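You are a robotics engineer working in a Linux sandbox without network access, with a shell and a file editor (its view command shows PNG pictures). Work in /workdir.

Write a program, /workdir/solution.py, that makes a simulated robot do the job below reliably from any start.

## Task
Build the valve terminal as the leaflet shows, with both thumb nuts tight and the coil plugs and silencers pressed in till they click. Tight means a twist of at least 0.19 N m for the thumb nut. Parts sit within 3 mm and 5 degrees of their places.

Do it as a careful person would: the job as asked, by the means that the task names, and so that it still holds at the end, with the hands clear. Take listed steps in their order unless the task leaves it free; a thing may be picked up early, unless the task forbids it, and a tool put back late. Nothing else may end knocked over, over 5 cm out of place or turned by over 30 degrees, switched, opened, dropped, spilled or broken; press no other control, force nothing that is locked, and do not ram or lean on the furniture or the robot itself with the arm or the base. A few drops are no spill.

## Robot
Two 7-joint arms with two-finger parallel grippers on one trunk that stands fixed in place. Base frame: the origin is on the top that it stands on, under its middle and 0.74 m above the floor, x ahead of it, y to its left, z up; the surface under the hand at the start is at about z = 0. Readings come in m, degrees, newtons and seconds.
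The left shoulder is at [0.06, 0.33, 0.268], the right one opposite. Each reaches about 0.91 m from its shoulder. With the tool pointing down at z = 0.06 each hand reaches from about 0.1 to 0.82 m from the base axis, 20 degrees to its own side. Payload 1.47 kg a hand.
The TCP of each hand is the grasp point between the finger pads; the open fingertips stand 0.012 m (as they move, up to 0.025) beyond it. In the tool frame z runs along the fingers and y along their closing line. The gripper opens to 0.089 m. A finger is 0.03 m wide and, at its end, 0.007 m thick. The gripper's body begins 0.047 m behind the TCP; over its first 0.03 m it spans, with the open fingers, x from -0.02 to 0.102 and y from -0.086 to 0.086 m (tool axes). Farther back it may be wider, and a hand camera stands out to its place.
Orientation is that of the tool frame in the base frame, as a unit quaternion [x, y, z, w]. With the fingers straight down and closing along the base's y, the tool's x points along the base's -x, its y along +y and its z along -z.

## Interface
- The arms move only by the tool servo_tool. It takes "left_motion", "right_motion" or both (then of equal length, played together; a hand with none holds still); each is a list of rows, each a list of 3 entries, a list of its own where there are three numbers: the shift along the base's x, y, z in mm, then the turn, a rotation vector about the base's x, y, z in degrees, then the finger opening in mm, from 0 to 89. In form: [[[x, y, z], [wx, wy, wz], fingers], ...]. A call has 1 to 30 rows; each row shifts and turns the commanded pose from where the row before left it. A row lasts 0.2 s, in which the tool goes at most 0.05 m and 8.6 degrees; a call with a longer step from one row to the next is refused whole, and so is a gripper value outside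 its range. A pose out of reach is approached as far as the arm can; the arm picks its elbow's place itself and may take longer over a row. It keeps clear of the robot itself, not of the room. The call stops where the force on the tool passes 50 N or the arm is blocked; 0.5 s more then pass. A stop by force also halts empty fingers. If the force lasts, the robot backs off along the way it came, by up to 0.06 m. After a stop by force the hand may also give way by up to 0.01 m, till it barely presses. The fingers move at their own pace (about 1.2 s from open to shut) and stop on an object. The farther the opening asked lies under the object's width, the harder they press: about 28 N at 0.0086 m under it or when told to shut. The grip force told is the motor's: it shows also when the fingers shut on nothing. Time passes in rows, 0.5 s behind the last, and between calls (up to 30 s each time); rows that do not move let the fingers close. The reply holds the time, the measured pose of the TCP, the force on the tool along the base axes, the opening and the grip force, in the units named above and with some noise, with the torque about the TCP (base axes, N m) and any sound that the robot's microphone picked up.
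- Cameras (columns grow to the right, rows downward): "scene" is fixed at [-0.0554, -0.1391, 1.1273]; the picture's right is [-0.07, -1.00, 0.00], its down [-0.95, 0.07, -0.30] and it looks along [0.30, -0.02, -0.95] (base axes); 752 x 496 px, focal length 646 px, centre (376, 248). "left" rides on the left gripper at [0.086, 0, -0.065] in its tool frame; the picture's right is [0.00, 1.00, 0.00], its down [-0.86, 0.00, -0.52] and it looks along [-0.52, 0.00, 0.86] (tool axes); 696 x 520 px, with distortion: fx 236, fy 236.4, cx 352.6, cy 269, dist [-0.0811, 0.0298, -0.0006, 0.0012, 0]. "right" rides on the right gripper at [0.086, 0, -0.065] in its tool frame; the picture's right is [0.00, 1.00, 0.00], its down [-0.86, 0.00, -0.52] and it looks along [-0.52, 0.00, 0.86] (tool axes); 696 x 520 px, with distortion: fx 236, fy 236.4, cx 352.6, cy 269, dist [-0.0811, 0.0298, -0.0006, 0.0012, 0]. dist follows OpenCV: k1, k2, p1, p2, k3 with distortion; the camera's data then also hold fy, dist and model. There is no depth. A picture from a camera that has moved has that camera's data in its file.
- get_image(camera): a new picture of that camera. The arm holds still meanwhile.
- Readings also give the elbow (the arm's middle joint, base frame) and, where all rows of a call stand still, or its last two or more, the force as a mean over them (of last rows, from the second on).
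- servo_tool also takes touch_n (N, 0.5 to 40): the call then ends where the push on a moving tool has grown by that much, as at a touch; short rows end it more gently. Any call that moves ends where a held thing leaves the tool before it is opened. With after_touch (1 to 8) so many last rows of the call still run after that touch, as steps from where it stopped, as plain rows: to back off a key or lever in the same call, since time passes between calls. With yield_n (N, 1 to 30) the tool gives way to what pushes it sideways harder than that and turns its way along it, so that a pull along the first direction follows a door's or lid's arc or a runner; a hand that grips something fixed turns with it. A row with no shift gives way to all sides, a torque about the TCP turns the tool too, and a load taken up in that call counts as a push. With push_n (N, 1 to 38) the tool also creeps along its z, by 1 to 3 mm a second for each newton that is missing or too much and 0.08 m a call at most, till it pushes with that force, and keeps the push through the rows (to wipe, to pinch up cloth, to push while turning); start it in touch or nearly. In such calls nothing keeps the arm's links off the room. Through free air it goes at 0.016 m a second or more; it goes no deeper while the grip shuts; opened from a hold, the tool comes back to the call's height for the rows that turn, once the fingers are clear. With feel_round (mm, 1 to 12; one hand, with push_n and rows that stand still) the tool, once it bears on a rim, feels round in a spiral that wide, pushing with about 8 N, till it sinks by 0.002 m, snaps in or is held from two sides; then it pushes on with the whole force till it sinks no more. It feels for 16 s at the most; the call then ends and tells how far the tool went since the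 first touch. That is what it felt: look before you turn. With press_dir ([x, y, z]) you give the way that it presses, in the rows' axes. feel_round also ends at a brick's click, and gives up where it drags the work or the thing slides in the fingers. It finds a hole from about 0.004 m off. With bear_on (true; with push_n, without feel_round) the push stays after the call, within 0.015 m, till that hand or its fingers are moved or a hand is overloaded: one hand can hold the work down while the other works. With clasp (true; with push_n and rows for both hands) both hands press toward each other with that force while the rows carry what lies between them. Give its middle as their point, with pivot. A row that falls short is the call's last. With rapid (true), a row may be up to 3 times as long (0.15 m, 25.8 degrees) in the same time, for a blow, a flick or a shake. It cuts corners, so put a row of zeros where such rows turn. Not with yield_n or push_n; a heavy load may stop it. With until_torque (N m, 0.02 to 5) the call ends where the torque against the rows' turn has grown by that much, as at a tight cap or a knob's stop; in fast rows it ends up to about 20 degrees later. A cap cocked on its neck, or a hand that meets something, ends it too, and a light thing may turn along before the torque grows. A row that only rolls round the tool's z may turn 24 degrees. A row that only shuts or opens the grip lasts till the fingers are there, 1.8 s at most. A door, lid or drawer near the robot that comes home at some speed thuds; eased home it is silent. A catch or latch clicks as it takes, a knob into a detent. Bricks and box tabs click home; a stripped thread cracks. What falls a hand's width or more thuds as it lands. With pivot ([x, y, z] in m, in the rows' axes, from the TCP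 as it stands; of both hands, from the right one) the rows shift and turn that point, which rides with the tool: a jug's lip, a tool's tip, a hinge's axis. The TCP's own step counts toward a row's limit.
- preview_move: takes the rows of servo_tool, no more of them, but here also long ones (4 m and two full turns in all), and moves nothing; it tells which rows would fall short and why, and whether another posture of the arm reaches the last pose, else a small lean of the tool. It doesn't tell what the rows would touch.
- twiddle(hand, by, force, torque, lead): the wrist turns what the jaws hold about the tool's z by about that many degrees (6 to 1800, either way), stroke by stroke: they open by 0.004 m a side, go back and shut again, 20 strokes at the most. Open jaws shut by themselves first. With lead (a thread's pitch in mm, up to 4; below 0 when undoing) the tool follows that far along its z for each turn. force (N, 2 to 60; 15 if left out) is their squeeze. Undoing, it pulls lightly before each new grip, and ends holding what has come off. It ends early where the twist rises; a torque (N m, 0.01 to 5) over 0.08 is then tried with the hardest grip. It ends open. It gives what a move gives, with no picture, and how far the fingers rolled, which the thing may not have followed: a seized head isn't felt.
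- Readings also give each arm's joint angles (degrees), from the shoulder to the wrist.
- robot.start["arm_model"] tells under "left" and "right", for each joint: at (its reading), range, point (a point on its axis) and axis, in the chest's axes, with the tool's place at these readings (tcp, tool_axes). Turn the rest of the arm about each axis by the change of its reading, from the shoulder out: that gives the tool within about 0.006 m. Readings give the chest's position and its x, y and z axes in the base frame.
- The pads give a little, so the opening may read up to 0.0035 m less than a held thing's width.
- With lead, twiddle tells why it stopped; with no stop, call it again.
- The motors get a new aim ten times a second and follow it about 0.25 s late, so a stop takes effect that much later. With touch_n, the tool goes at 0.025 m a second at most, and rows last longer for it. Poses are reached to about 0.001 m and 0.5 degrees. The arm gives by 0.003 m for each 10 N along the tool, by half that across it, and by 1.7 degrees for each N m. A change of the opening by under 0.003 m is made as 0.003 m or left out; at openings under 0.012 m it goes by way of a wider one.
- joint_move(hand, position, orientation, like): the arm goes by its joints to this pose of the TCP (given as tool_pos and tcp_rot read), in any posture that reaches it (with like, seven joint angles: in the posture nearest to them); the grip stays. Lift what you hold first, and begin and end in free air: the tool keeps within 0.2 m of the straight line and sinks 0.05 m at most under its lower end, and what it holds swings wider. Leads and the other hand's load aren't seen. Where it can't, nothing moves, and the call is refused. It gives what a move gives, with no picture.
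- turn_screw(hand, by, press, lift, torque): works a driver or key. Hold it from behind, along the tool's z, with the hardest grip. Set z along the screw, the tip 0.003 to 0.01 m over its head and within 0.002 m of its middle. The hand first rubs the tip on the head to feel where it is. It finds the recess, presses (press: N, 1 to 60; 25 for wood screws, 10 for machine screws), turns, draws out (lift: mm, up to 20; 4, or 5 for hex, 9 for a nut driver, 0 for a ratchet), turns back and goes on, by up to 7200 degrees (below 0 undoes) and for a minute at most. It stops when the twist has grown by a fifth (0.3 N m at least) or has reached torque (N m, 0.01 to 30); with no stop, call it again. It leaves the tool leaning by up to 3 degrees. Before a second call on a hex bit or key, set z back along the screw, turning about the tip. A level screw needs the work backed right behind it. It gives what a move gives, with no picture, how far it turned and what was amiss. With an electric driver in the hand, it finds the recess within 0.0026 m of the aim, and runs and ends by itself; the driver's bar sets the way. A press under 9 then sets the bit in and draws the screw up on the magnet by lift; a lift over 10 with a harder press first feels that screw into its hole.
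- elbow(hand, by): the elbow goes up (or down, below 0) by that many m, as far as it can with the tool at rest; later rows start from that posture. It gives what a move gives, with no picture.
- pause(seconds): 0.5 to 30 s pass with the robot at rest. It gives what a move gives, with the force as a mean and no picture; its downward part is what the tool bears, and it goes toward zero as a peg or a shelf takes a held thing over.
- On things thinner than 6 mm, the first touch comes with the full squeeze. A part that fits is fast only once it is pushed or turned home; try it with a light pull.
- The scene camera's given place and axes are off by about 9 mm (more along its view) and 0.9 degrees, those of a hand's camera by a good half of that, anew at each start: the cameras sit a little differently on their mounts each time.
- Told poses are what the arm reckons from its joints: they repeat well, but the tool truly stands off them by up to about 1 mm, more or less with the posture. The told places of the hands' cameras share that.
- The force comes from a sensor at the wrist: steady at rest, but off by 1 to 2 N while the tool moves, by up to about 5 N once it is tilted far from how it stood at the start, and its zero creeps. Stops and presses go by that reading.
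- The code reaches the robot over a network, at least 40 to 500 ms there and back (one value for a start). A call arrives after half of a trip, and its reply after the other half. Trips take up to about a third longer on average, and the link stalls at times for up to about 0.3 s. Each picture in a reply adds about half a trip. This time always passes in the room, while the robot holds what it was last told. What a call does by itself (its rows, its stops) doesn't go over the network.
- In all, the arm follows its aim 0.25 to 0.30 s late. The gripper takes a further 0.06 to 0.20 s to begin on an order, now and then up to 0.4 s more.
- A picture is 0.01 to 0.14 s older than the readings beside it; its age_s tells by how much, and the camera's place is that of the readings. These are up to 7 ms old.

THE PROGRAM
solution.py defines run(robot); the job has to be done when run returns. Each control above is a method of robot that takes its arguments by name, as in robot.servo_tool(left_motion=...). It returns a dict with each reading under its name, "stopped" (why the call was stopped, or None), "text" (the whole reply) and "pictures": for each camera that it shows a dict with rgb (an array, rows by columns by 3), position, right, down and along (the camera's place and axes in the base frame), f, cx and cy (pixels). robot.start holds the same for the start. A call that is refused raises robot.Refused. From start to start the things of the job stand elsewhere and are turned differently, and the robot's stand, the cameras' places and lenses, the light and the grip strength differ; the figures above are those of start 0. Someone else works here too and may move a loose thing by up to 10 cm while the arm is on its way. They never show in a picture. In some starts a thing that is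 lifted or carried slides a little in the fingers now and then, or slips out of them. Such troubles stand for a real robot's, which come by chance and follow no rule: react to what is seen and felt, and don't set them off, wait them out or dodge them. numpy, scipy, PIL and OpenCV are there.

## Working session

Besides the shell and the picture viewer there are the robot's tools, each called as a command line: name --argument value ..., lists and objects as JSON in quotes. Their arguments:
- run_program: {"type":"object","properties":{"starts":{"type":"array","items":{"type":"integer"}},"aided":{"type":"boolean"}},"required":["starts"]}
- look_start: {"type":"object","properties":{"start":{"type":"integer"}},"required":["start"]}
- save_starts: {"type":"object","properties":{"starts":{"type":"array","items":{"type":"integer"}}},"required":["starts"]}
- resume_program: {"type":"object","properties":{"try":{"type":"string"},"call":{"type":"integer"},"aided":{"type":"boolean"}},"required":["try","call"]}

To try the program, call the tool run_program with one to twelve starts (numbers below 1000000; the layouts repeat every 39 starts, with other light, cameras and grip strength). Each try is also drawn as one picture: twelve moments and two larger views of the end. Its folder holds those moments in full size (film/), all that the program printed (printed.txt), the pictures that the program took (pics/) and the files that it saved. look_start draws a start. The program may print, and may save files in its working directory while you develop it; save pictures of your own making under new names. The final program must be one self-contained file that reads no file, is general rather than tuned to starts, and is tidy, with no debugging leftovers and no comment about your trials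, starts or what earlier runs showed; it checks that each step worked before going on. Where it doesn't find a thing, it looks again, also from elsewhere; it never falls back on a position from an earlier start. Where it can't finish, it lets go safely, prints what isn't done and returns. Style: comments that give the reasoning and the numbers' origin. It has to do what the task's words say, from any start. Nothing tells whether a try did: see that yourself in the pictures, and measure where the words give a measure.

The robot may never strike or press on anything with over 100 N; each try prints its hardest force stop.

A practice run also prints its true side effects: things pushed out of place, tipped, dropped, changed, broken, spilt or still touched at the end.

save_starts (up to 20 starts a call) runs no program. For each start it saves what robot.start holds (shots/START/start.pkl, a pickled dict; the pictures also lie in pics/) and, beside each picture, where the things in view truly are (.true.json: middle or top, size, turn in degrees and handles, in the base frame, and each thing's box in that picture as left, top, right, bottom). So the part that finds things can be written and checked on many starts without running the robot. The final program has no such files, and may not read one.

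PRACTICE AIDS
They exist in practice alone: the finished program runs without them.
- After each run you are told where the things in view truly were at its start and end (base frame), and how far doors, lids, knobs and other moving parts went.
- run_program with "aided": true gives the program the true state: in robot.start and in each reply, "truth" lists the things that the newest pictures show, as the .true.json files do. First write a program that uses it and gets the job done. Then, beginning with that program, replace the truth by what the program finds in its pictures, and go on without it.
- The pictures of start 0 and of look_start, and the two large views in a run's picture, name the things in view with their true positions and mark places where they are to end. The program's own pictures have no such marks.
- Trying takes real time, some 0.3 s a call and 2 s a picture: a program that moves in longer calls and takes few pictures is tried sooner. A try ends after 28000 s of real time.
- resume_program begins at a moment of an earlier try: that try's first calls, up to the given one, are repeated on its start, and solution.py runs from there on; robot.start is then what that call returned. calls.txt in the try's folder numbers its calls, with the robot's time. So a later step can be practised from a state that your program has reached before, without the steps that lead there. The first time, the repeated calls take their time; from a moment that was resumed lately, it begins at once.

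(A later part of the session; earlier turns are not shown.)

```bash
cd /workdir && cat src/50_motion.py
```

```text
# ---------------------------------------------------------------- moving an arm

FLOOR = 70.0  # hands travel above the tallest loose part (59), since parts may have been moved unseen
HOP = np.array([40, 30, 40, 35, 50, 45, 100])  # the longest joint move, joint by joint: a short one needs no detour
STRAIGHT_WRIST = 16.0  # bent less than this, a tool pose hardly tells one posture from another
PARKING = np.array([-80.0, -25, 0, 112, 0, 93, 0])  # folded and swung out to its own side, the hand 400 high
MARGIN = 10.0  # kept from all that is known while travelling
SWEEP = np.array([1, 1, 0.8, 0.8, 0.5, 0.5, 0.25])  # how much room each joint sweeps, against the first
NO_LOAD = np.zeros((0, 4))  # a load is the spheres of a held part, in the tool's frame
Posture = namedtuple("Posture", "joints cost")


class Space:
    """The room that one arm has while the other stands still."""

    def __init__(self, arm, other, others_joints, solids):
        self.chain = arm.chain
        body = [(np.eye(4), solid) for solid in TRUNK + other.chain.column + other.solids(others_joints)]
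        column = [(np.eye(4), solid) for solid in arm.chain.column]
        self.room, self.column, self.body = Obstacles(solids + body), Obstacles(column), Obstacles(body + column)

    def for_hand(self, tools, spheres, floor=0.0):
        """The clearance of spheres that ride on the tool, for a stack of its poses."""
        placed = carry(tools, spheres)
        height = (placed[..., 2] - placed[..., 3]).min(-1) - floor
        return np.minimum(np.minimum(self.room.clearance(placed), self.column.clearance(placed)), height)

    def for_links(self, joints):
        """The clearance of the arm itself, also from its own hand, for a stack of postures."""
        links, hand = self.chain.arm_spheres(joints), carry(self.chain.tool_poses(joints), HAND_HULL)
        own = length(links[:, :5, None, :3] - hand[:, None, :, :3]) - links[:, :5, None, 3] - hand[:, None, :, 3]
        return np.min([self.room.clearance(links), self.column.clearance(links[:, 5:]) + 35, own.min((1, 2)),
                       (links[..., 2] - links[..., 3]).min(-1) - FLOOR / 2], 0)

    def for_travel(self, joints, spheres):
        return np.minimum(self.for_hand(self.chain.tool_poses(joints), spheres, FLOOR - MARGIN), self.for_links(joints))

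    def ways_up(self, tool, hand, load, part=()):
        """The nearest poses in free air that straight moves from this one get to: the plumb one, then slanting ones.

        They are open to the loaded hand, and also to the empty one while the part's posed solids stay behind.
        """
        slants = [Z + 0.8 * turn(angle * Z)[:3, 0] for angle in range(0, 360, 45)]
        both, behind = np.vstack([hand, load]), Obstacles(part)
        for way in [Z] + sorted(slants, key=lambda slant: slant @ tool[:3, 2]):
            tools = np.array([shift(*(rise * way)) @ tool for rise in range(0, 130, 5)])
            room = self.for_hand(tools, hand)
            if way is not Z:
                room = np.minimum(self.for_hand(tools, both), behind.clearance(carry(tools, hand)))
            free = (np.minimum.accumulate(room) > 0.4) & (self.for_hand(tools, both, FLOOR - MARGIN) > MARGIN + 2)
            if free.any():
                yield tools[free.argmax()]

    def route(self, start, goal, spheres, barred, leeway):
        """Postures to pass by straight joint moves, or None: a tree of such moves grows from either end till the two meet.

        The tool strays no farther than the leeway from the box that its two ends span.
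        """
        ends = np.array([start, goal])
        tight, places = self.for_travel(ends, spheres) - 1.5, self.chain.tool_poses(ends)[:, :3, 3]

        def near(postures):
            return (np.abs(self.chain.tool_poses(postures)[:, :3, 3] - places.mean(0)) < np.ptp(places, axis=0) / 2 + leeway).all(1)

        def advance(here, there):
            """The posture to which a straight move gets: there itself, or one well short of what is in the way."""
            line = np.linspace(here, there, int(np.abs(there - here).max() / 2.5) + 2)
            margins = (tight + 0.1 * length(line[:, None] - ends)).min(1).clip(None, MARGIN)  # an end may be nearer to something
            free = (self.for_travel(line, spheres) > margins) & near(line) & (length(line[:, None] - barred) > 12).all(1)
            return there if free.all() else line[max(free.argmin() - 4, 0)]

        def grow(tree, target):
            """Adds a node, which is the way to it from the root, as near to the target as a move from the nearest one gets."""
            way = min(tree, key=lambda way: length((way[-1] - target) * SWEEP))
            tree.append(way + [advance(way[-1], target)])
            return tree[-1][-1]

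        outward, homeward = [[start]], [[goal]]
        detours = (posture for postures in self._detours(ends, spheres) for posture in postures[near(postures)])
        turns = itertools.cycle([(outward, homeward), (homeward, outward)])
        for target, (first, second) in zip(itertools.chain([goal], detours), turns):
            reached = grow(first, target)
            if grow(second, reached) is reached:
                break
        else:
            return None
        path = outward[-1] + homeward[-1][-2::-1]
        for _ in range(2):  # corners are cut from the start on, then from the goal back
            stops = [stop for a, b in zip(path, path[1:]) for stop in (a, (a + b) / 2)] + path[-1:]
            path = stops[:1]
            while len(stops) > 1:
                ahead = next((k for k in range(len(stops) - 1, 1, -1) if advance(stops[0], stops[k]) is stops[k]), 1)
                stops = stops[ahead:]
                path.insert(0, stops[0])
        return path[1:]

    def _detours(self, ends, spheres):
        """Stacks of free postures to head for: over the tool's straight line, then upright ones, then scattered round these."""
        chain, chance = self.chain, np.random.default_rng(0)
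        tools, shares, boldness = chain.tool_poses(ends), chance.random((150, 1)), np.linspace(0.1, 1, 150)[:, None]
        between = ends[0] + shares * (ends[1] - ends[0]) + boldness * chance.normal(0, 25, (150, 7))
        targets = chain.tool_poses(between)
        on_line = tools[0, :3, 3] + shares * (tools[1] - tools[0])[:3, 3]
        targets[:, :3, 3] = on_line + 50 * Z + boldness * chance.normal(0, 60, (150, 3))
        upright = [[swing, shoulder, 0, elbow, 0, 180 - shoulder - elbow, roll] for swing in range(-175, 176, 25)
                   for shoulder, elbow in ((-45, 140), (-35, 130), (-35, 105), (-15, 112), (-10, 85), (10, 95))
                   for roll in np.linspace(*ends[:, 6], 3)]
        plain = np.vstack([chain.solve(raised(tools, height), ends, 12)[0] for height in (50, 110, 200)] + [upright])
        plain = plain[np.argsort(length((plain[:, None] - ends) * SWEEP).sum(1))]
        scattered = np.where(chance.random((900, 1)) < 0.5, chance.choice(ends, 900), chance.choice(plain, 900))
        for postures in chain.solve(targets, between, 6)[0], plain[:60], scattered + chance.normal(0, 30, scattered.shape):
            # With the elbow folded or the shoulder bent further than this, the robot fears for itself.
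            postures = postures[(chain.slack(postures) > 3) & (postures[:, 5] > STRAIGHT_WRIST)
                                & (postures[:, 3] < 160) & (np.abs(postures[:, 1]) < 70)]
            yield postures[self.for_travel(postures, spheres) > MARGIN + 8] if len(postures) else postures


class Arm:
    """One arm with its gripper and camera: what it last reported, and its plain moves."""

    def __init__(self, rig, side):
        self.rig, self.side, self.readings = rig, side, {}
        start = rig.robot.start
        self.chain = Chain(start["arm_model"][side], frame(*start["chest axes"], 1000 * np.array(start["chest position"])))
        self.note(start)
        self.camera = Camera(start["pictures"][side], self.tool)
        self.aim, self.asked = self.tool, WIDEST  # rows go on from what was commanded, not from what was reached
        self.load = NO_LOAD
        self.parking = PARKING

    def note(self, reply):
        """Takes in a reply's readings; a picture's reply has none."""
        self.readings.update(reply)
        self.joints, position, quaternion, self.force, width = (
            np.array(self.readings[f"{self.side}_{name}"], float)
            for name in ("joint angles", "tool_pos", "tcp_rot", "ft_force", "grip_width"))
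        self.opening, self.tool = 1000 * float(width), shift(*(1000 * position))
        self.tool[:3, :3] = Rotation.from_quat(quaternion).as_matrix()

    @property
    def parked(self):
        return np.abs(self.joints - self.parking).max() < 15

    def solids(self, joints):
        """Rods round the arm and its hand in a posture, with the 40 mm that the robot keeps between its arms."""
        hand = carry(self.chain.tool_poses(joints[None])[0], HAND_HULL)
        spheres = np.vstack([self.chain.arm_spheres(joints[None])[0], hand]) + (0, 0, 0, 40)
        x, y, z = self.chain.shoulder
        return [rod(x, y, 133, (z - 75, z + 75))] + [rod(x, y, r, (z - 0.8 * r, z + 0.8 * r)) for x, y, z, r in spheres]

    def choose_parking(self, space):
        """Swings the folded arm, in thought, from where it is towards its parking for as long as the room allows."""
        postures = np.linspace(np.r_[self.joints[0], PARKING[1:]], PARKING, 20)
        room = np.minimum.accumulate(space.for_travel(postures, hand_spheres(WIDEST)).clip(None, 25))
        self.parking = postures[room >= room[0]][-1]

    def view_of(self, reply):
        return View(self.camera, reply["pictures"][self.side], self.opening)

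    def look(self):
        return self.view_of(self.rig.call("get_image", camera=self.side))

    def servo(self, goal=None, pace=25.0, rest=0, **options):
        """Moves the tool in a straight line by rows of pace mm, then rests for some rows; tells why it stopped early."""
        goal = self.aim if goal is None else goal
        step = difference(self.aim, goal)
        count = int(np.ceil(max(length(step[:3]) / pace, length(step[3:]) / 6, not rest)))
        rows = [[(step[:3] / count).tolist(), (step[3:] / count).tolist(), self.asked] for _ in range(count)]
        rows += [[[0, 0, 0], [0, 0, 0], self.asked]] * rest
        for first in range(0, len(rows), 30):
            stopped = self.rig.call("servo_tool", **{self.side + "_motion": rows[first:first + 30]}, **options)["stopped"]
            if stopped:
                break
        miss = difference(self.tool, goal)
        fell_short = length(miss[:3]) > 12 or length(miss[3:]) > 4
        if stopped and "touch_n" in options:  # the commanded pose stays on the rows' line
            self.aim = moved(goal, -step * np.clip(miss[:3] @ step[:3] / max(step[:3] @ step[:3], 1e-9), 0, 1))
        else:
            self.aim = self.tool if stopped or fell_short or "push_n" in options else goal
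        return stopped or ("out of reach" if fell_short and "push_n" not in options else None)

    def relax(self, unloaded):
        """Gives way to what pushes on the tool, so that nothing springs when the fingers open."""
        for _ in range(2):  # the arm gives by 0.15 mm a newton across the tool, and by twice that along it
            push, along = self.force - unloaded, self.tool[:3, 2]
            self.servo(shift(*(0.15 * (push + (push @ along) * along))) @ self.aim, rest=2)
        self.aim = self.tool

    def go(self, goal, **options):
        """A straight move on which nothing is to be met."""
        if stopped := self.servo(goal, **options):
            raise Setback(f"the hand did not get through ({stopped.split(';')[0]})")

    def grip(self, opening):
        self.asked = float(np.clip(opening, 0, WIDEST))
        self.servo()

    def travel(self, joints, space):
        """Goes to a posture by joint moves; a move that the robot refuses is planned round.

        A load stays low and near the straight way if it can, so that it does not fall far should it slip.
        """
        spheres, barred = np.vstack([hand_spheres(self.opening), self.load]), np.zeros((0, 7))
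        if carry(self.tool, spheres)[:, 2].min() < FLOOR / 2:  # a joint move may sink on its way
            raise Setback("the hand is not in free air")
        for _ in range(4):
            start, leeways = self.joints, (70, 150, np.inf) if len(self.load) else (np.inf,)
            vias = next(filter(None, (space.route(start, joints, spheres, barred, leeway) for leeway in leeways)), None)
            if not vias:
                raise Setback("no free way for the arm")
            try:
                for via in vias:
                    for hop in np.linspace(start, via, int(np.ceil((np.abs(via - start) / HOP).max())) + 1)[1:]:
                        if not self._jump(hop):
                            raise Setback("the arm was stopped on its way")
                    start = via
                return
            except self.rig.robot.Refused:
                barred = np.vstack([barred, (hop + self.joints) / 2])
        raise Setback("the robot refuses the way")

    def _jump(self, joints):
        goal = self.chain.tool_poses(joints[None])[0]
        reply = self.rig.call("joint_move", hand=self.side, position=(goal[:3, 3] / 1000).tolist(), like=joints.tolist(),
                              orientation=Rotation.from_matrix(goal[:3, :3]).as_quat().tolist())
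        self.aim = self.tool if reply["stopped"] else goal
        return not reply["stopped"]

    def reach(self, targets, space):
        """The easiest posture from which the tool passes through the targets, or None."""
        joints = self.chain.postures(targets[0])
        first, cost = joints, np.zeros(len(joints))
        for target in targets:
            if len(joints):
                joints, arrived = self.chain.solve(target, joints, 8)
                room, spare = space.for_links(joints), self.chain.slack(joints)
                # The servo moves the elbow a little on its own, so postures with room to spare are better.
                cramps = [30 - spare, 35 - room, 30 - joints[:, 5], joints[:, 3] - 165, np.abs(joints[:, 1]) - 70]
                cost = cost + np.maximum(0, cramps).sum(0) / len(targets)
                good = arrived & (spare > 8) & (room > MARGIN) & (joints[:, 5] > STRAIGHT_WRIST)
                first, joints, cost = first[good], joints[good], cost[good]
        if not len(joints):
            return None
        # The servo favours an upright elbow; a wrist that is rolled far takes a wide swing to get to.
        cost = cost + 0.25 * np.abs(self.chain.elbow_lean(first)) + 0.01 * length(first - self.joints)
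        cost = cost + 0.1 * np.maximum(0, np.abs(first[:, [2, 4]]) - 60).sum(1)
        return Posture(first[cost.argmin()], cost.min())


class Rig:
    """The robot with both arms."""

    def __init__(self, robot):
        self.robot = robot
        self.arms = [Arm(self, "left"), Arm(self, "right")]
        self.heard = ""

    def call(self, control, **arguments):
        reply = getattr(self.robot, control)(**arguments)
        for arm in self.arms:
            arm.note(reply)
        self.heard += str(reply.get("heard") or "")
        return reply

    def other(self, arm):
        return self.arms[arm is self.arms[0]]
```

```bash
cd /workdir && cat src/55_grasps.py; cat dev/t68.py; cat dev/x_probe.py
```

```text
# ---------------------------------------------------------------- how the parts can be held and how they lie

Grasp = namedtuple("Grasp", "tool width cost")  # the tool's pose in the part's frame
TIP_GAP = 1.8  # left between a fingertip and what the part rests on


def pinch(tip, way, closing, width, costs=(0, 0)):
    """The two grasps whose fingertips point this way and end at tip: the camera may be on either side."""
    way = unit(np.asarray(way, float))
    return [Grasp(frame(np.cross(y, way), y, way, tip - way * tip_reach(width)), width, cost)
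            for y, cost in zip((closing, -closing), costs)]


def slanted(corner, slant, width, cost):
    """A grasp for a part that lies on its -y side and is to stand up, the fingers slant degrees from upright at first.

    The fingertips' lowest corner then is at this (y, z) of the part. The camera has to be on the upper side.
    """
    sine, cosine = np.sin(np.radians(slant)), np.cos(np.radians(slant))
    tip = np.r_[0, corner] + FINGER_HALF * np.array([0, sine, -cosine])
    return [grasp for grasp in pinch(tip, (0, -cosine, -sine), X, width, (cost, cost)) if grasp.tool[1, 0] > 0]


def all_round(solid, closing_axes, gap=TIP_GAP):
    """Grasps of a solid from twelve sides; the slanting ones can turn it from one face on to the next."""
    grasps = []
    for k, angle in itertools.product(closing_axes, np.radians(np.arange(0, 360, 30))):
        i, j = np.eye(3)[[(k + 1) % 3, (k + 2) % 3]]
        way, across = np.cos(angle) * i + np.sin(angle) * j, np.cos(angle) * j - np.sin(angle) * i
        # The fingertips' corners stay short of the faces that they point at.
        deepest = np.minimum(solid.half - gap - FINGER_HALF * np.abs(across), 8)
        tip = solid.centre + np.sign(way) * (np.abs(way) > 0.1) * deepest
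        grasps += pinch(tip, way, np.eye(3)[k], 2 * solid.half[k], [10 + 8 * abs(np.sin(2 * angle)) + solid.half[k] / 4] * 2)
    return grasps


def astride_bar(x, lean):
    """The grasps across the clamp bar at x, with the fingers leaning along it."""
    sine, cosine = np.sin(np.radians(lean)), np.cos(np.radians(lean))
    return pinch((x, 0, TIP_GAP + FINGER_HALF * abs(sine)), (sine, 0, -cosine), Y, 14, [10 + abs(x) / 4 + abs(lean) / 2] * 2)


def touches(lean):
    """Tool poses that set the shut fingertips on the origin: upright with their middle or an end, or leaning with an edge."""
    ways = [(0 * X, x, 0) for x in (0, -10, 10)] if not lean else [
        (lean * X, 0, 7), (-lean * X, 0, -7), (lean * Y, -FINGER_HALF, 0), (-lean * Y, FINGER_HALF, 0)]
    return [turn(yaw * Z) @ DOWN @ turn(tilt) @ shift(-x, -y, -tip_reach(0)) for yaw in range(0, 360, 30) for tilt, x, y in ways]


class Kind:
    """A sort of part: its shape, how many there are, the turns that leave it alike, the ways it can lie, and its grasps."""

    def __init__(self, shape, count, turns, rests, fitting, turning):
        self.shape, self.name, self.count = shape, shape.name, count
        self.fitting, self.grasps = fitting, fitting + turning
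        self.twins = np.array([shift(*shape.middle) @ turn(vector) @ shift(*-shape.middle) for vector in turns])
        self.spheres = np.vstack([spheres_in(solid, 7) for solid in shape.solids if solid.half.min() > 1])
        # Each rest has the part's body over the origin; the first is how it is laid out.
        body = max(shape.solids, key=lambda solid: solid.half.prod())
        tipped = [turn(vector) @ shift(*-body.centre) for vector in rests]
        self.rests = [raised(pose, -apply(pose, shape.edge_points)[:, 2].min()) for pose in tipped]

    def twin_near(self, pose, other):
        """Of the poses that look like this one, the one turned most like the other."""
        poses = pose @ self.twins
        return poses[(poses[:, :3, :3] * other[:3, :3]).sum((1, 2)).argmax()]

    def holds(self):
        """For each rest and each grasp, whether the hand keeps off the table."""
        lying = np.array(self.rests)[:, None] @ self.twins
        placed = [carry(lying @ grasp.tool, hand_spheres(grasp.width)) for grasp in self.grasps]
        return np.column_stack([(spheres[..., 2] - spheres[..., 3]).min(-1).max(-1) > 0.4 for spheres in placed])

    def turns_needed(self):
        """For each rest, how often a part has to be put down on another side before it can be fitted."""
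        needed = np.where(self.holds[:, :len(self.fitting)].any(1), 0, 9)
        for _ in self.rests:
            needed = np.minimum(needed, np.where(self.holds @ self.holds.T, needed + 1, 9).min(1))
        return needed


def valve_kind(shape):
    # Between fitted neighbours the gap is 14 wide: the fingers' thin ends go between the bodies, ahead of the coils.
    fitting = pinch((0, -11, 16), -Z, X, 22, (12, 0))
    return Kind(shape, 2, [0 * Z], [0 * Z, 90 * Y, -90 * Y, -90 * X, 90 * X, 143 * X], fitting, all_round(shape.solids[0], (0, 1)))


QUARTERS = [90 * k * Z for k in range(4)]
ROUND = [15 * k * Z for k in range(24)]
WHITE, BLUE = valve_kind(WHITE_VALVE), valve_kind(BLUE_VALVE)
BLANK = Kind(BLOCK, 1, [0 * Z, 180 * Z], [0 * Z, 90 * Y, 90 * X, 180 * X], pinch((0, -11, 16), -Z, X, 22, (12, 0)),
             all_round(BLOCK.solids[0], (0, 1)))
# Behind the fitted bar only station 4 has no coil, so that is where a finger has room.
CLAMP = Kind(BAR, 1, [0 * Z, 180 * Z], [0 * Z], pinch((STATIONS[3], 0, TIP_GAP), -Z, Y, 14, (6, 0)),
             [grasp for x in (-90, -60, -20, 0, 20, 60, 90) for lean in (0, -25, 25, -50, 50) for grasp in astride_bar(x, lean)])
# A nut can also lie tilted, on the rims of its hub and its knurl. The pads meet it only along a line, so they go deep.
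THUMB = Kind(NUT, 2, ROUND, [0 * Z, 90 * X, 180 * X, 38 * X], pinch((0, 0, 3), -Z, Y, 24.6)[:1],
             all_round(NUT.bounds, (0,), gap=0.8) + pinch((0, -9, 8.5), -Y, Z, 17, (25, 25)))
# Where a lying plug or silencer has no room at its sides, it can be taken by its ends.
COIL_PLUG = Kind(PLUG, 4, QUARTERS, [90 * X, 0 * Z, 180 * X],
                 slanted((TIP_GAP - 9, 17), 55, 18, 0) + slanted((TIP_GAP - 9, 21), 45, 18, 3) + pinch((0, 0, 6), -Z, X, 18)[:1],
                 all_round(PLUG.solids[0], (0,)) + pinch((0, TIP_GAP - 9, 13.5), -Y, Z, 27, (25, 25)))
MUFFLER = Kind(SILENCER, 2, ROUND, [93 * X, 180 * X],
               slanted((TIP_GAP - 7.7, 33), 55, 15.4, 0) + slanted((TIP_GAP - 7.7, 37), 45, 15.4, 3),
               all_round(rod(0, 0, 7.7, (20.4, 49.5)), (0,)) + pinch((0, -5, 24.8), -Y, Z, 49.5, (25, 25)))
STAND = Kind(HOLDER, 1, [0 * Z, 180 * Z], [0 * Z], [], [])
KINDS = [WHITE, BLUE, BLANK, CLAMP, THUMB, COIL_PLUG, MUFFLER, STAND]
from core import *
import re
D=[]
for d in sorted(glob.glob('runs/031_*')):
    rig=Rig(Fake(load(d+'/start.pkl'))); a=rig.arms[1]
    for k,p in enumerate(pickle.load(open(d+'/probes.pkl','rb'))):
        m=re.search(r"\(row (\d+): ([^;]*); short by ([\d.]+) m and ([\d.]+)",p['text'])
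        if not m: D.append(dict(p,why='none',k=(d[-3:],k//6))); continue
        row=int(m[1]); short=1000*float(m[3])
        if row==1: D.append(dict(p,why='row1 '+m[2],k=(d[-3:],k//6))); continue
        T0=raised(p['aim'],p['z']-p['aim'][2,3]); far=6*(row-1)-short
        q=p['joints'][None]
        for s in np.linspace(0,1,4)[1:]: q=a.chain.solve(raised(p['aim'],s*(p['z']-p['aim'][2,3])),q,4)[0]
        for s in np.linspace(0,1,6)[1:]: T=shift(*(unit(p['step'])*far*s))@T0; q=a.chain.solve(T,q,4)[0]
        D.append(dict(p,why=m[2],T=T,q=q[0],short=short,row=row,k=(d[-3:],k//6),deg=float(m[4])))
pickle.dump(D,open('/tmp/probe.pkl','wb'))
print(Counter(x['why'] for x in D))
col=Obstacles((np.eye(4),s) for s in a.chain.column); tr=Obstacles((np.eye(4),s) for s in TRUNK)
def feats(x):
    H=hand_spheres(x['opening']); n=len(H)-len(HAND_BODY); P=carry(x['T'],H); L=a.chain.arm_spheres(x['q'][None])[0]; hull=carry(x['T'],HAND_HULL)
    own=length(L[:5,None,:3]-hull[None,:,:3])-L[:5,None,3]-hull[None,:,3]
    return np.round([col.clearance(P[:n],150),col.clearance(P[n:],150),col.clearance(L[5:],150),min(tr.clearance(P,150),tr.clearance(L,150)),own.min(),x['q'][3]]).astype(int)
if __name__=='__main__':
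  for k,g in itertools.groupby(D,key=lambda x:x['k']):
    g=list(g)
    if k[1]%3: continue
    T=g[0]['aim']; u=unit(g[0]['step']); E=np.array([u,np.cross(Z,u),Z])
    print(k[1],'z',(E@T[:3,2]).round(1),'x',(E@T[:3,0]).round(1),' | '.join('%d %d %d q%d s%d'%(*feats(x)[[0,1,2,5]],x['short']) if 'T' in x else x['why'][:6] for x in g))


def run(robot):
    job = Job(robot); rig, b = job.rig, job.bench
    b.manifold = shift(300, 70.5, 0) @ turn([0, 0, -90])
    b.fixtures = [(b.manifold, s) for s in SURROUNDINGS] + [(b.manifold @ p, s) for p, s in LEAFLET_ZONE]
    L, R = rig.arms
    for a in rig.arms: a.choose_parking(b.space(a, parked=True))
    rng = np.random.default_rng(int(np.asarray(robot.start['pictures']['scene']['rgb'], np.int64).sum()))
    out = []; t0 = time.time(); S = R.chain.shoulder * (1, 1, 0); n = 0
    for bearing in np.linspace(-110, 110, 400):
        if time.time() - t0 > 1300: break
        if n > (bearing + 110) / 220 * 45: continue
        lean = rng.choice([0, 0, 30, 30, 45, 45, 55])
        way = bearing + 180 + rng.uniform(-110, 110) if lean else rng.uniform(0, 360)
        T = shift(*(S + rng.uniform(185, 235) * spoke(np.radians(bearing)) + 115 * Z)) @ turn(way * Z) @ turn(-lean * Y) @ turn(rng.choice([0, 180] if lean > 30 else [0, 180, 90, 270]) * Z) @ DOWN
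        sp = b.space(R, parked=True)
        if sp.for_hand(T[None], hand_spheres(30), FLOOR - MARGIN)[0] < 30 and sp.for_hand(T[None], hand_spheres(30), FLOOR - MARGIN)[0] < 12: continue
        if sp.column.clearance(carry(T, hand_spheres(30))) < 39: continue
        f = R.reach([T], sp)
        if not f or f.cost > 45: continue
        try: b.send(R, f.joints, 30)
        except Setback as e: log('setback', e); continue
        n += 1
        for z, opening in [(25, 30), (60, 30), (100, 30), (160, 30), (100, 0), (100, 80)]:
            step = unit((S - R.tool[:3, 3]) * (1, 1, 0)) * 6
            rows = [[[0, 0, z - R.aim[2, 3]], [0, 0, 0], opening]] + [[step.tolist(), [0, 0, 0], opening]] * 29
            t1 = time.time(); r = robot.preview_move(right_motion=rows)
            out.append(dict(joints=R.joints, other=L.joints, aim=R.aim, z=z, opening=opening, step=step, text=r['text']))
            log(round(bearing), lean, z, opening, '%.1fs' % (time.time() - t1), r['text'][:400].replace('\n', ' | '))
        pickle.dump(out, open('probes.pkl', 'wb'))
    print(n, len(out), time.time() - t0)
```

```bash
cd /workdir && cat src/60_plans.py
```

```text
# ---------------------------------------------------------------- planning a part's way

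# How an arm gets at a part: the part's pose as the grasp takes it, the opening of the fingers,
# the tool's pose in free air from which it comes down, and the arm's posture up there.
Access = namedtuple("Access", "pose opening hover joints cost")
Move = namedtuple("Move", "arm grasp pick place fits")
Drag = namedtuple("Drag", "arm access way cost")


class Thing:
    """A part at a pose, with how sharply and how surely it was last seen there.

    One picture tells the pose of a part that lies flat on the table. One that may have fallen is unsure
    till it has been studied from several sides, which counts as sharper than any one picture.
    """

    def __init__(self, kind, pose):
        self.kind, self.pose = kind, pose
        self.fitted, self.height = False, 0.0  # whether it is on its place, and how high over its seat
        self.sharpness, self.trust, self.inspected, self.unsure = 0.0, 0.0, False, False

    @property
    def studied(self):
        return self.sharpness == np.inf

    def gap_to(self, pose):
        """How far the part's middle is shifted (mm), and the part turned (degrees), from a pose or one that looks like it."""
        to_middle = shift(*self.kind.shape.middle)
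        step = difference(pose @ to_middle, self.kind.twin_near(self.pose, pose) @ to_middle)
        return length(step[:3]), length(step[3:])

    @property
    def middle(self):
        return apply(self.pose, self.kind.shape.middle)

    @property
    def solids(self):
        return [(self.pose, solid) for solid in self.kind.shape.solids]


class Bench:
    """What is known to stand on the table, and the ways to move a part among it."""

    def __init__(self, rig):
        self.rig, self.things = rig, []
        self.manifold = None
        self.fixtures = []  # posed solids besides the manifold: the leaflet, the wall and the side tables
        self.body = [(np.eye(4), solid) for solid in TRUNK + [solid for arm in rig.arms for solid in arm.chain.column]]
        self.barred = []  # arms with tool poses that turned out not to work

    def solids(self, without=None):
        posed = self.fixtures + [solid for thing in self.things if thing is not without for solid in thing.solids]
        return posed + [(self.manifold, solid) for solid in MANIFOLD.solids if self.manifold is not None]

    def loose(self, kind):
        return [thing for thing in self.things if thing.kind is kind and not thing.fitted]

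    def missing(self, kind):
        return sum(thing.kind is kind for thing in self.things) < kind.count

    def space(self, arm, without=None, parked=False, extra=()):
        other = self.rig.other(arm)
        return Space(arm, other, other.parking if parked else other.joints, self.solids(without) + list(extra))

    def send(self, arm, joints, opening=None):
        """Takes an arm to a posture, with the other one out of its way."""
        other = self.rig.other(arm)
        if not other.parked:
            other.travel(other.parking, self.space(other))
        if opening is not None and abs(opening - arm.asked) > 0.5:
            arm.grip(opening)
        arm.travel(joints, self.space(arm))

    @contextlib.contextmanager
    def barring(self, arm, tool):
        """After a setback in this block, the arm is not sent to this pose of the tool again."""
        try:
            yield
        except Setback:
            self.barred.append((arm.side, tool))
            raise

    def access(self, arm, space, kind, grasp, poses, gaps, tries=3):
        """The cheapest way for an arm to get a grasp on to a part in one of some poses, or None.

        The gaps are what the fingers may stand open on each side of the part, the wider ones preferred.
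        With no kind of part given, the poses are the tool's own.
        """
        tools, options = poses @ grasp.tool, []
        usable = space.for_hand(tools, hand_spheres(grasp.width)) > 0.4
        for side, tool in self.barred:
            usable &= (side != arm.side) | (length(difference(np.broadcast_to(tool, tools.shape), tools)) > 20)
        rows = np.flatnonzero(usable)
        for gap in gaps:
            if len(rows):
                spheres = hand_spheres(grasp.width + 2 * gap)
                way = np.array([raised(tools[rows], height) for height in (0, 6, 14, LIFT)])
                room = space.for_hand(way, spheres, -np.inf).min(0)
                cost = 2 * (gaps[0] - gap) + 3 * np.maximum(0, 7 - room)
                cost += np.maximum(0, 22 - space.body.clearance(carry(way, spheres)).min(0))
                options += [(c, row, grasp.width + 2 * gap) for c, row, r in zip(cost, rows, room) if r > 0.4]
                rows = rows[room < 7]
        # Worth trying first are the poses that lean the hand towards its shoulder and keep its roll joint free.
        outward = unit((tools[:, :3, 3] - arm.chain.shoulder) * (1, 1, 0))
        awkward = -10 * (outward * tools[:, :3, 2]).sum(1) + 20 * np.maximum(0, -(outward * tools[:, :3, 0]).sum(1) - 0.75)
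        load, found = carry(inverse(grasp.tool), kind.spheres if kind else NO_LOAD), []
        for cost, row, opening in sorted(options, key=lambda option: option[0] + awkward[option[1]])[:tries]:
            above, part = raised(tools[row], LIFT), Thing(kind, poses[row]).solids if kind else ()
            hover = next(space.ways_up(above, hand_spheres(opening), load, part), None)
            if posture := hover is not None and arm.reach([hover, above, tools[row]], space):
                found.append(Access(poses[row], opening, hover, posture.joints, cost + posture.cost))
        return min(found, key=lambda access: access.cost, default=None)

    def plan(self, thing, goal, put_downs=(0, 1, 2, 3)):
        """The first move of a part's way to its goal, on which it is put down as seldom as may be, of the numbers given."""
        kind = thing.kind
        spaces = {arm: self.space(arm, thing, parked=True) for arm in self.rig.arms}
        # A part's way leads from stop to stop: "here", "goal", or a rest on an open spot of the table.
        stops = self.stops(thing)
        poses = {"here": thing.pose, "goal": goal, **stops}

        @functools.cache
        def access(arm, index, stop):
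            gaps = RELEASE_GAPS if stop == "goal" else PICK_GAPS
            return self.access(arm, spaces[arm], kind, kind.grasps[index], poses[stop] @ kind.twins, gaps)

        def move(arm, index, start, end):
            if access(arm, index, start) and access(arm, index, end):
                return Move(arm, kind.grasps[index], access(arm, index, start), access(arm, index, end), end == "goal")
            return None

        @functools.cache
        def onward(start, count, limit):
            """The first move of a way with so many put-downs, on which only the first pick may cost more than the limit."""
            if not count:
                moves = [move(arm, index, start, "goal") for arm in spaces for index in range(len(kind.fitting))]
                return min((each for each in moves if each and move_cost(each) < limit), key=move_cost, default=None)
            useful = kind.holds & (kind.turns_needed < count)[:, None]
            picks = [(kind.grasps[index].cost + pick.cost, arm, index) for arm in spaces for index in np.flatnonzero(useful.any(0))
                     if (pick := access(arm, index, start)) and (start == "here" or pick.cost < limit / 2)]
            for _, arm, index in sorted(picks, key=lambda pick: pick[0])[:4]:
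                for end in stops:
                    first = useful[end[0], index] and move(arm, index, start, end)
                    if first and first.place.cost + swing(first) < limit / 2 and onward(end, count - 1, limit):
                        return first
            return None

        direct = onward("here", 0, np.inf) if 0 in put_downs else None
        if direct:
            staged = move_cost(direct) > AWKWARD and 1 in put_downs and onward("here", 1, AWKWARD)
            return staged if staged and move_cost(staged) + AWKWARD / 2 < move_cost(direct) else direct
        ways = (onward("here", count, limit) for count in put_downs if count for limit in (AWKWARD, 2 * AWKWARD))
        return next(filter(None, ways), None)

    def plan_drag(self, thing):
        """For a part that no grasp gets at, a way to slide it into the open with the shut fingertips on its top; or None."""
        half, own = thing.kind.shape.bounds.half, Obstacles(thing.solids)
        over = thing.middle + 100 * Z + np.outer((0, -0.4, 0.4), thing.pose[:3, half.argmax()] * half.max())
        tops = [eye - (depth - 1) * Z for eye in over if np.isfinite(depth := own.cast(eye, -Z[None])[0][0])]
        ways = np.array([far * spoke(angle) for far in (20, 40, 70) for angle in steps_along(np.pi, 0.4)])
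        slides = np.array([[shift(*(share * way)) for share in np.linspace(0, 1, 9)] for way in ways])
        # A part lies in the open when the fingers have 30 mm round it and the hand, 95 mm higher up, has 120.
        posed, spheres = self.solids(thing) + self.body, carry(slides @ thing.pose, thing.kind.spheres)
        room = Obstacles(posed).clearance(spheres, 30)
        openness = 2 * room + Obstacles(posed + [(self.manifold, SKYLINE)]).clearance(spheres + (0, 0, 95, 0), 120)
        gain = (room >= np.minimum(room[:, :1] - 0.3, 4)).all(1) * (openness[:, -1] - openness[:, 0] - 0.1 * length(ways))
        drags = []
        for lean, arm in itertools.product((0, 25, 45), self.rig.arms):
            space = self.space(arm, parked=True)
            tools = np.array([shift(*top) @ touch for top in tops for touch in touches(lean)])
            access = self.access(arm, space, None, Grasp(np.eye(4), 0, 0), tools, (0,), tries=16)
            for k in np.argsort(-gain)[:12] if access else ():
                path = slides[k] @ access.pose
                passable = gain[k] > 3 and self.space(arm, thing, parked=True).for_hand(path, hand_spheres(0)).min() > 0.4
                if passable and arm.reach([access.hover, access.pose, path[-1]], space):
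                    # Flat on the part, the fingertips hold it far better than with an edge.
                    drags.append(Drag(arm, access, ways[k], access.cost + 0.6 * lean - 0.5 * gain[k]))
                    break
        return min(drags, key=lambda drag: drag.cost, default=None)

    def hemmed_in(self, thing, later):
        """Whether a hand would have no easy way to a part if these posed solids stood there as well."""
        kind, spaces = thing.kind, [(arm, self.space(arm, thing, parked=True, extra=later)) for arm in self.rig.arms]
        ways = (self.access(arm, space, kind, grasp, thing.pose @ kind.twins, PICK_GAPS)
                for grasp in kind.grasps for arm, space in spaces)
        return not any(access and access.cost < AWKWARD / 2 for access in ways)

    def lodgings(self, thing, move):
        """A few ways to put down a held part that cannot go where it was to: on open spots, lastly where it was taken from."""
        space, stops = self.space(move.arm, parked=True), self.stops(thing)
        ways = (self.access(move.arm, space, thing.kind, move.grasp, stops[stop] @ thing.kind.twins, PICK_GAPS)
                for stop in sorted(stops, key=lambda stop: thing.kind.turns_needed[stop[0]]))
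        return itertools.chain(itertools.islice((way for way in ways if way and way.cost < AWKWARD / 2), 2), [move.pick])

    def stops(self, thing):
        """A part's poses on open spots of the table, by its rest, the spot and its heading."""
        return {(order, tuple(spot), yaw): shift(*spot) @ turn((heading(self.manifold) + yaw) * Z) @ rest
                for spot in self.free_spots(thing) for yaw in (0, 180, 45, 225, 90, 270, 135, 315)
                for order, rest in enumerate(thing.kind.rests)}

    def free_spots(self, thing, count=5):
        """Open places on the table to put a part down, at an easy reach and not far from where it is."""
        grid = apply(self.manifold, np.array(list(itertools.product(range(-440, 441, 20), range(-260, 121, 20), [0]))))
        radius = length(thing.kind.shape.bounds.half[:2])
        probes = np.column_stack([grid + 10 * Z, np.full(len(grid), radius)])[:, None]
        room = Obstacles(self.solids(thing) + self.body).clearance(probes, 90)
        reaches = np.array([length((grid - arm.chain.shoulder)[:, :2]) for arm in self.rig.arms])
        cost = 0.1 * length(grid - thing.middle) - room + 0.4 * np.maximum(0, np.abs(reaches - 480) - 110).sum(0)
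        cost[(room < 15) | (length(grid - thing.middle) < 30)] = np.inf
        spots = []
        while len(spots) < count and np.isfinite(cost.min()):
            spots.append(grid[cost.argmin()])
            cost[length(grid - spots[-1]) < 90] = np.inf
        return spots


def swing(move):
    """The cost of the change of posture in a move; a large one cannot be made with the hand kept low."""
    return np.interp(length(move.pick.joints - move.place.joints), (0, 140, 400), (0, 3, 45))


def move_cost(move):
    return move.grasp.cost + move.pick.cost + move.place.cost + swing(move)


AWKWARD = 56.0  # a move that costs more is cramped enough to prefer putting the part down on the way
LIFT = 25.0  # the last stretch down to a part, and the first one up, is always plumb
PICK_GAPS, RELEASE_GAPS = (10, 6, 3.5), (3, 2)
```

```bash
cd /workdir && cat src/80_handling.py
```

```text
# ---------------------------------------------------------------- picking up and putting down

class Hold:
    """A part between an arm's fingers, with its pose in the tool's frame."""

    def __init__(self, thing, move):
        self.thing, self.move, self.arm, self.shape = thing, move, move.arm, thing.kind.shape
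        # Closing, the fingers centre the part and square it up; along their faces it stays as it lay.
        to_middle = shift(*self.shape.middle)
        planned = inverse(move.grasp.tool) @ to_middle
        step = difference(planned, inverse(self.arm.tool) @ thing.pose @ to_middle) * (1, 0, 1, 0, 1, 0)
        self.pose = moved(planned, step) @ inverse(to_middle)

    @property
    def lost(self):
        return self.arm.opening < self.move.grasp.width - 4.5  # the pads give by up to 3.5

    def measure(self, view):
        """Finds the part in the fingers, where it may have slid downward and outward, and gives its edges' support."""
        cover, slide = Obstacles(view.hand(0)), unit(view.tool[:3, 2] - Z)
        axes = frame(np.cross(view.tool[:3, 1], slide), view.tool[:3, 1], slide, 0 * Z)
        # The camera lies in the plane that a part can swivel in, so only the long bar shows a swivel.
        swivels = (0, -4, 4) if self.thing.kind is CLAMP else (0,)
        # Sideways it may seem as far off as the arm stands off its told pose.
        guesses = [shift(*(slid * slide)) @ view.tool @ shift(y=aside) @ turn(angle * Y) @ self.pose
                   for slid in (0, 2, 4.5) for angle in swivels for aside in (0, -1.2, 1.2)]
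        fits = [best_fit(view, self.shape, some, cover, stiffness((0.05, 0.5, 0.5, 0.1, 0.05 + max(swivels), 0.1), axes))
                for some in (guesses[:3], guesses)]
        pose, backing = fits[int(fits[1][1] > fits[0][1] + 0.1)]
        if self.thing.kind is CLAMP:  # how far along it the fingers are shows only at the hole and the end under the camera
            hole = min((np.array([x, 0, 10]) for x, _ in STUDS), key=lambda hole: length(apply(pose, hole) - view.eye))
            guesses = [pose @ shift(along) for along in sorted(np.linspace(-6, 6, 9), key=abs)]
            better, share = best_fit(view, BAR.around(hole, 14), guesses, cover, stiffness((2, 0.3, 0.01, 0.01, 0.01, 0.01), pose))
            if share > 0.88 and view.shows(view.pixels(apply(pose, hole)), 20):  # the long edges alone make two thirds
                pose = better
        self.pose = inverse(view.tool) @ pose
        self.arm.load = carry(self.pose, self.thing.kind.spheres)
        return backing


class Hands:
    """Takes parts from the table and puts them back on it."""

    def __init__(self, lookout):
        self.lookout, self.bench = lookout, lookout.bench
        self.hold = None

    def look_again(self, arm, thing):
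        """Finds a part anew in this arm's picture, and gives it as it now lies; it has to be about where it was."""
        view = arm.look()
        if thing.studied and self.lookout.confirm(view, thing):
            return thing
        thing.sharpness = 0
        self.lookout.observe(view)
        near = [other for other in self.bench.loose(thing.kind) if length(other.middle - thing.middle) < 20]
        if not near:
            raise Setback(f"the {thing.kind.name} is no longer there")
        return min(near, key=lambda other: length(other.middle - thing.middle))

    def approach(self, arm, access, tool):
        """Takes an empty hand over a pose of the tool."""
        with self.bench.barring(arm, tool):
            self.bench.send(arm, access.joints, access.opening)

    def pick(self, thing, move):
        """Takes a part and lifts it into free air."""
        bench, arm, kind, grasp = self.bench, move.arm, thing.kind, move.grasp
        self.approach(arm, move.pick, move.pick.pose @ grasp.tool)
        thing = self.look_again(arm, thing)
        pose = kind.twin_near(thing.pose, move.pick.pose)
        access = bench.access(arm, bench.space(arm, thing), kind, grasp, pose[None], PICK_GAPS)
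        if access is None or thing.gap_to(move.pick.pose)[1] > 20:
            raise Setback(f"the {kind.name} lies otherwise than it seemed")
        move, tool = move._replace(pick=access), pose @ grasp.tool
        if access.opening != move.pick.opening or abs(arm.asked - access.opening) > 0.5:
            arm.grip(access.opening)
        thing.sharpness, thing.unsure = 0, True  # should this fail, the part is to be read anew and studied
        with bench.barring(arm, tool):
            arm.go(access.hover)
            arm.go(raised(tool, LIFT), touch_n=8)
            arm.go(tool, pace=5, touch_n=8, rest=1)

        # Someone may have moved it meanwhile; if not, this closest look tells best how it will sit in the fingers.
        thing.pose = pose
        if not self.lookout.confirm(arm.look(), thing):
            raise Setback(f"the {kind.name} is not between the fingers")
        arm.grip(0)
        if abs(arm.opening - grasp.width + 1.5) > 3:
            arm.grip(access.opening)
            raise Setback(f"the fingers did not close on the {kind.name} as they should")
        bench.things.remove(thing)
        self.hold = Hold(thing, move)
        arm.load = carry(self.hold.pose, kind.spheres)
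        arm.go(raised(tool, LIFT), pace=12)
        arm.go(access.hover, pace=15)

    def carry_to(self, access):
        hold = self.hold
        try:
            self.bench.send(hold.arm, access.joints)
        except Setback:
            if not hold.lost:
                self.bench.barred.append((hold.arm.side, access.pose @ hold.move.grasp.tool))
            raise

    def let_go(self, opening):
        """Opens the fingers, and gives the part as it stays behind."""
        hold, self.hold = self.hold, None
        thing, hold.arm.load = Thing(hold.thing.kind, hold.arm.tool @ hold.pose), NO_LOAD
        self.bench.things.append(thing)
        hold.arm.grip(opening)
        return thing

    def set_down(self, access):
        """Puts the held part on the table, by touch."""
        hold, arm = self.hold, self.hold.arm
        self.carry_to(access)
        hold.measure(arm.look())
        # However the part sits in the fingers now, the hand keeps its planned tilt and only stops higher or lower.
        tool = access.pose @ hold.move.grasp.tool
        planned, held = (apply(pose, hold.shape.edge_points)[:, 2].min() for pose in (access.pose, tool @ hold.pose))
        tool = raised(tool, max(planned - held, -1))
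        arm.go(raised(tool, LIFT), touch_n=8)
        if not arm.servo(raised(tool, 6), pace=5, touch_n=5):  # a part that has swivelled far touches sooner
            arm.servo(raised(tool, -3), pace=1.5, touch_n=3)
        if hold.lost:
            raise Setback(f"the {hold.thing.kind.name} slipped")
        thing = self.let_go(access.opening)
        if (flat := laid_flat(thing.kind, thing.pose)) is not None:  # let go, it settles
            thing.pose = flat
        self.lookout.upset.add(thing.kind)
        self.withdraw(arm)
        self.lookout.observe(arm.look())

    def drag(self, thing, drag):
        """Slides a part over the table, pressing on it with the shut fingertips, whose pads grip better than the table does."""
        arm, was = drag.arm, thing.middle
        self.approach(arm, drag.access, drag.access.pose)
        thing = self.look_again(arm, thing)
        if length(thing.middle - was) > 4:
            raise Setback(f"the {thing.kind.name} lies otherwise than it seemed")
        tool = shift(*(thing.middle - was)) @ drag.access.pose
        with self.bench.barring(arm, tool):
            arm.go(raised(tool, LIFT), touch_n=8)
            arm.go(raised(tool, 5), pace=5, touch_n=8)
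        push, stretches = max(1, arm.force[2] + 5), round(length(drag.way) / 10)
        arm.servo(raised(tool, -8), pace=1.5, touch_n=3)
        level = arm.tool[2, 3]
        arm.servo(rest=2, push_n=push, press_dir=[0, 0, -1])
        for _ in range(stretches):
            stopped = arm.servo(shift(*drag.way / stretches) @ arm.aim, pace=3, touch_n=15, push_n=push, press_dir=[0, 0, -1])
            if stopped or abs(arm.tool[2, 3] - level) > 4:  # the part tumbles, or the fingertips have left it
                break
        thing.pose, thing.sharpness = shift(*((arm.tool - tool)[:3, 3] * (1, 1, 0))) @ thing.pose, 0
        self.lookout.upset.add(thing.kind)
        self.withdraw(arm)
        self.lookout.observe(arm.look())

    def withdraw(self, arm):
        """Takes a hand up into free air. Close to its own body the robot may refuse the plumb way, but not a slanting one."""
        space, hand = self.bench.space(arm), hand_spheres(arm.opening)
        if space.for_hand(arm.tool[None], np.vstack([hand, arm.load]), FLOOR - MARGIN)[0] <= MARGIN:
            arm.servo(raised(arm.aim, LIFT), pace=12)
            for hover in itertools.chain(space.ways_up(arm.aim, hand, arm.load), [raised(arm.aim, 70)]):
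                if not arm.servo(hover, touch_n=10):
                    break

    def recover(self):
        """After a setback: puts down what is still held, frees the hands, and looks at where it happened."""
        hold = self.hold
        if hold and not hold.lost:
            self.withdraw(hold.arm)
            for access in self.bench.lodgings(hold.thing, hold.move):
                with contextlib.suppress(Setback):
                    self.set_down(access)
                if not self.hold or hold.lost:
                    break
                self.withdraw(hold.arm)
            else:  # no way anywhere: down to whatever lies below, so that nothing falls
                hold.arm.servo(raised(hold.arm.aim, -hold.arm.aim[2, 3]), pace=3, touch_n=4)
                self.let_go(hold.arm.opening + 6).unsure = True
        if self.hold:
            self.lookout.miss(hold.thing.kind, np.minimum(hold.arm.tool[:3, 3], (np.inf, np.inf, 60)))
            self.hold, hold.arm.load = None, NO_LOAD
        for arm in self.bench.rig.arms:
            if not arm.parked:
                self.withdraw(arm)
                self.lookout.observe(arm.look())
```

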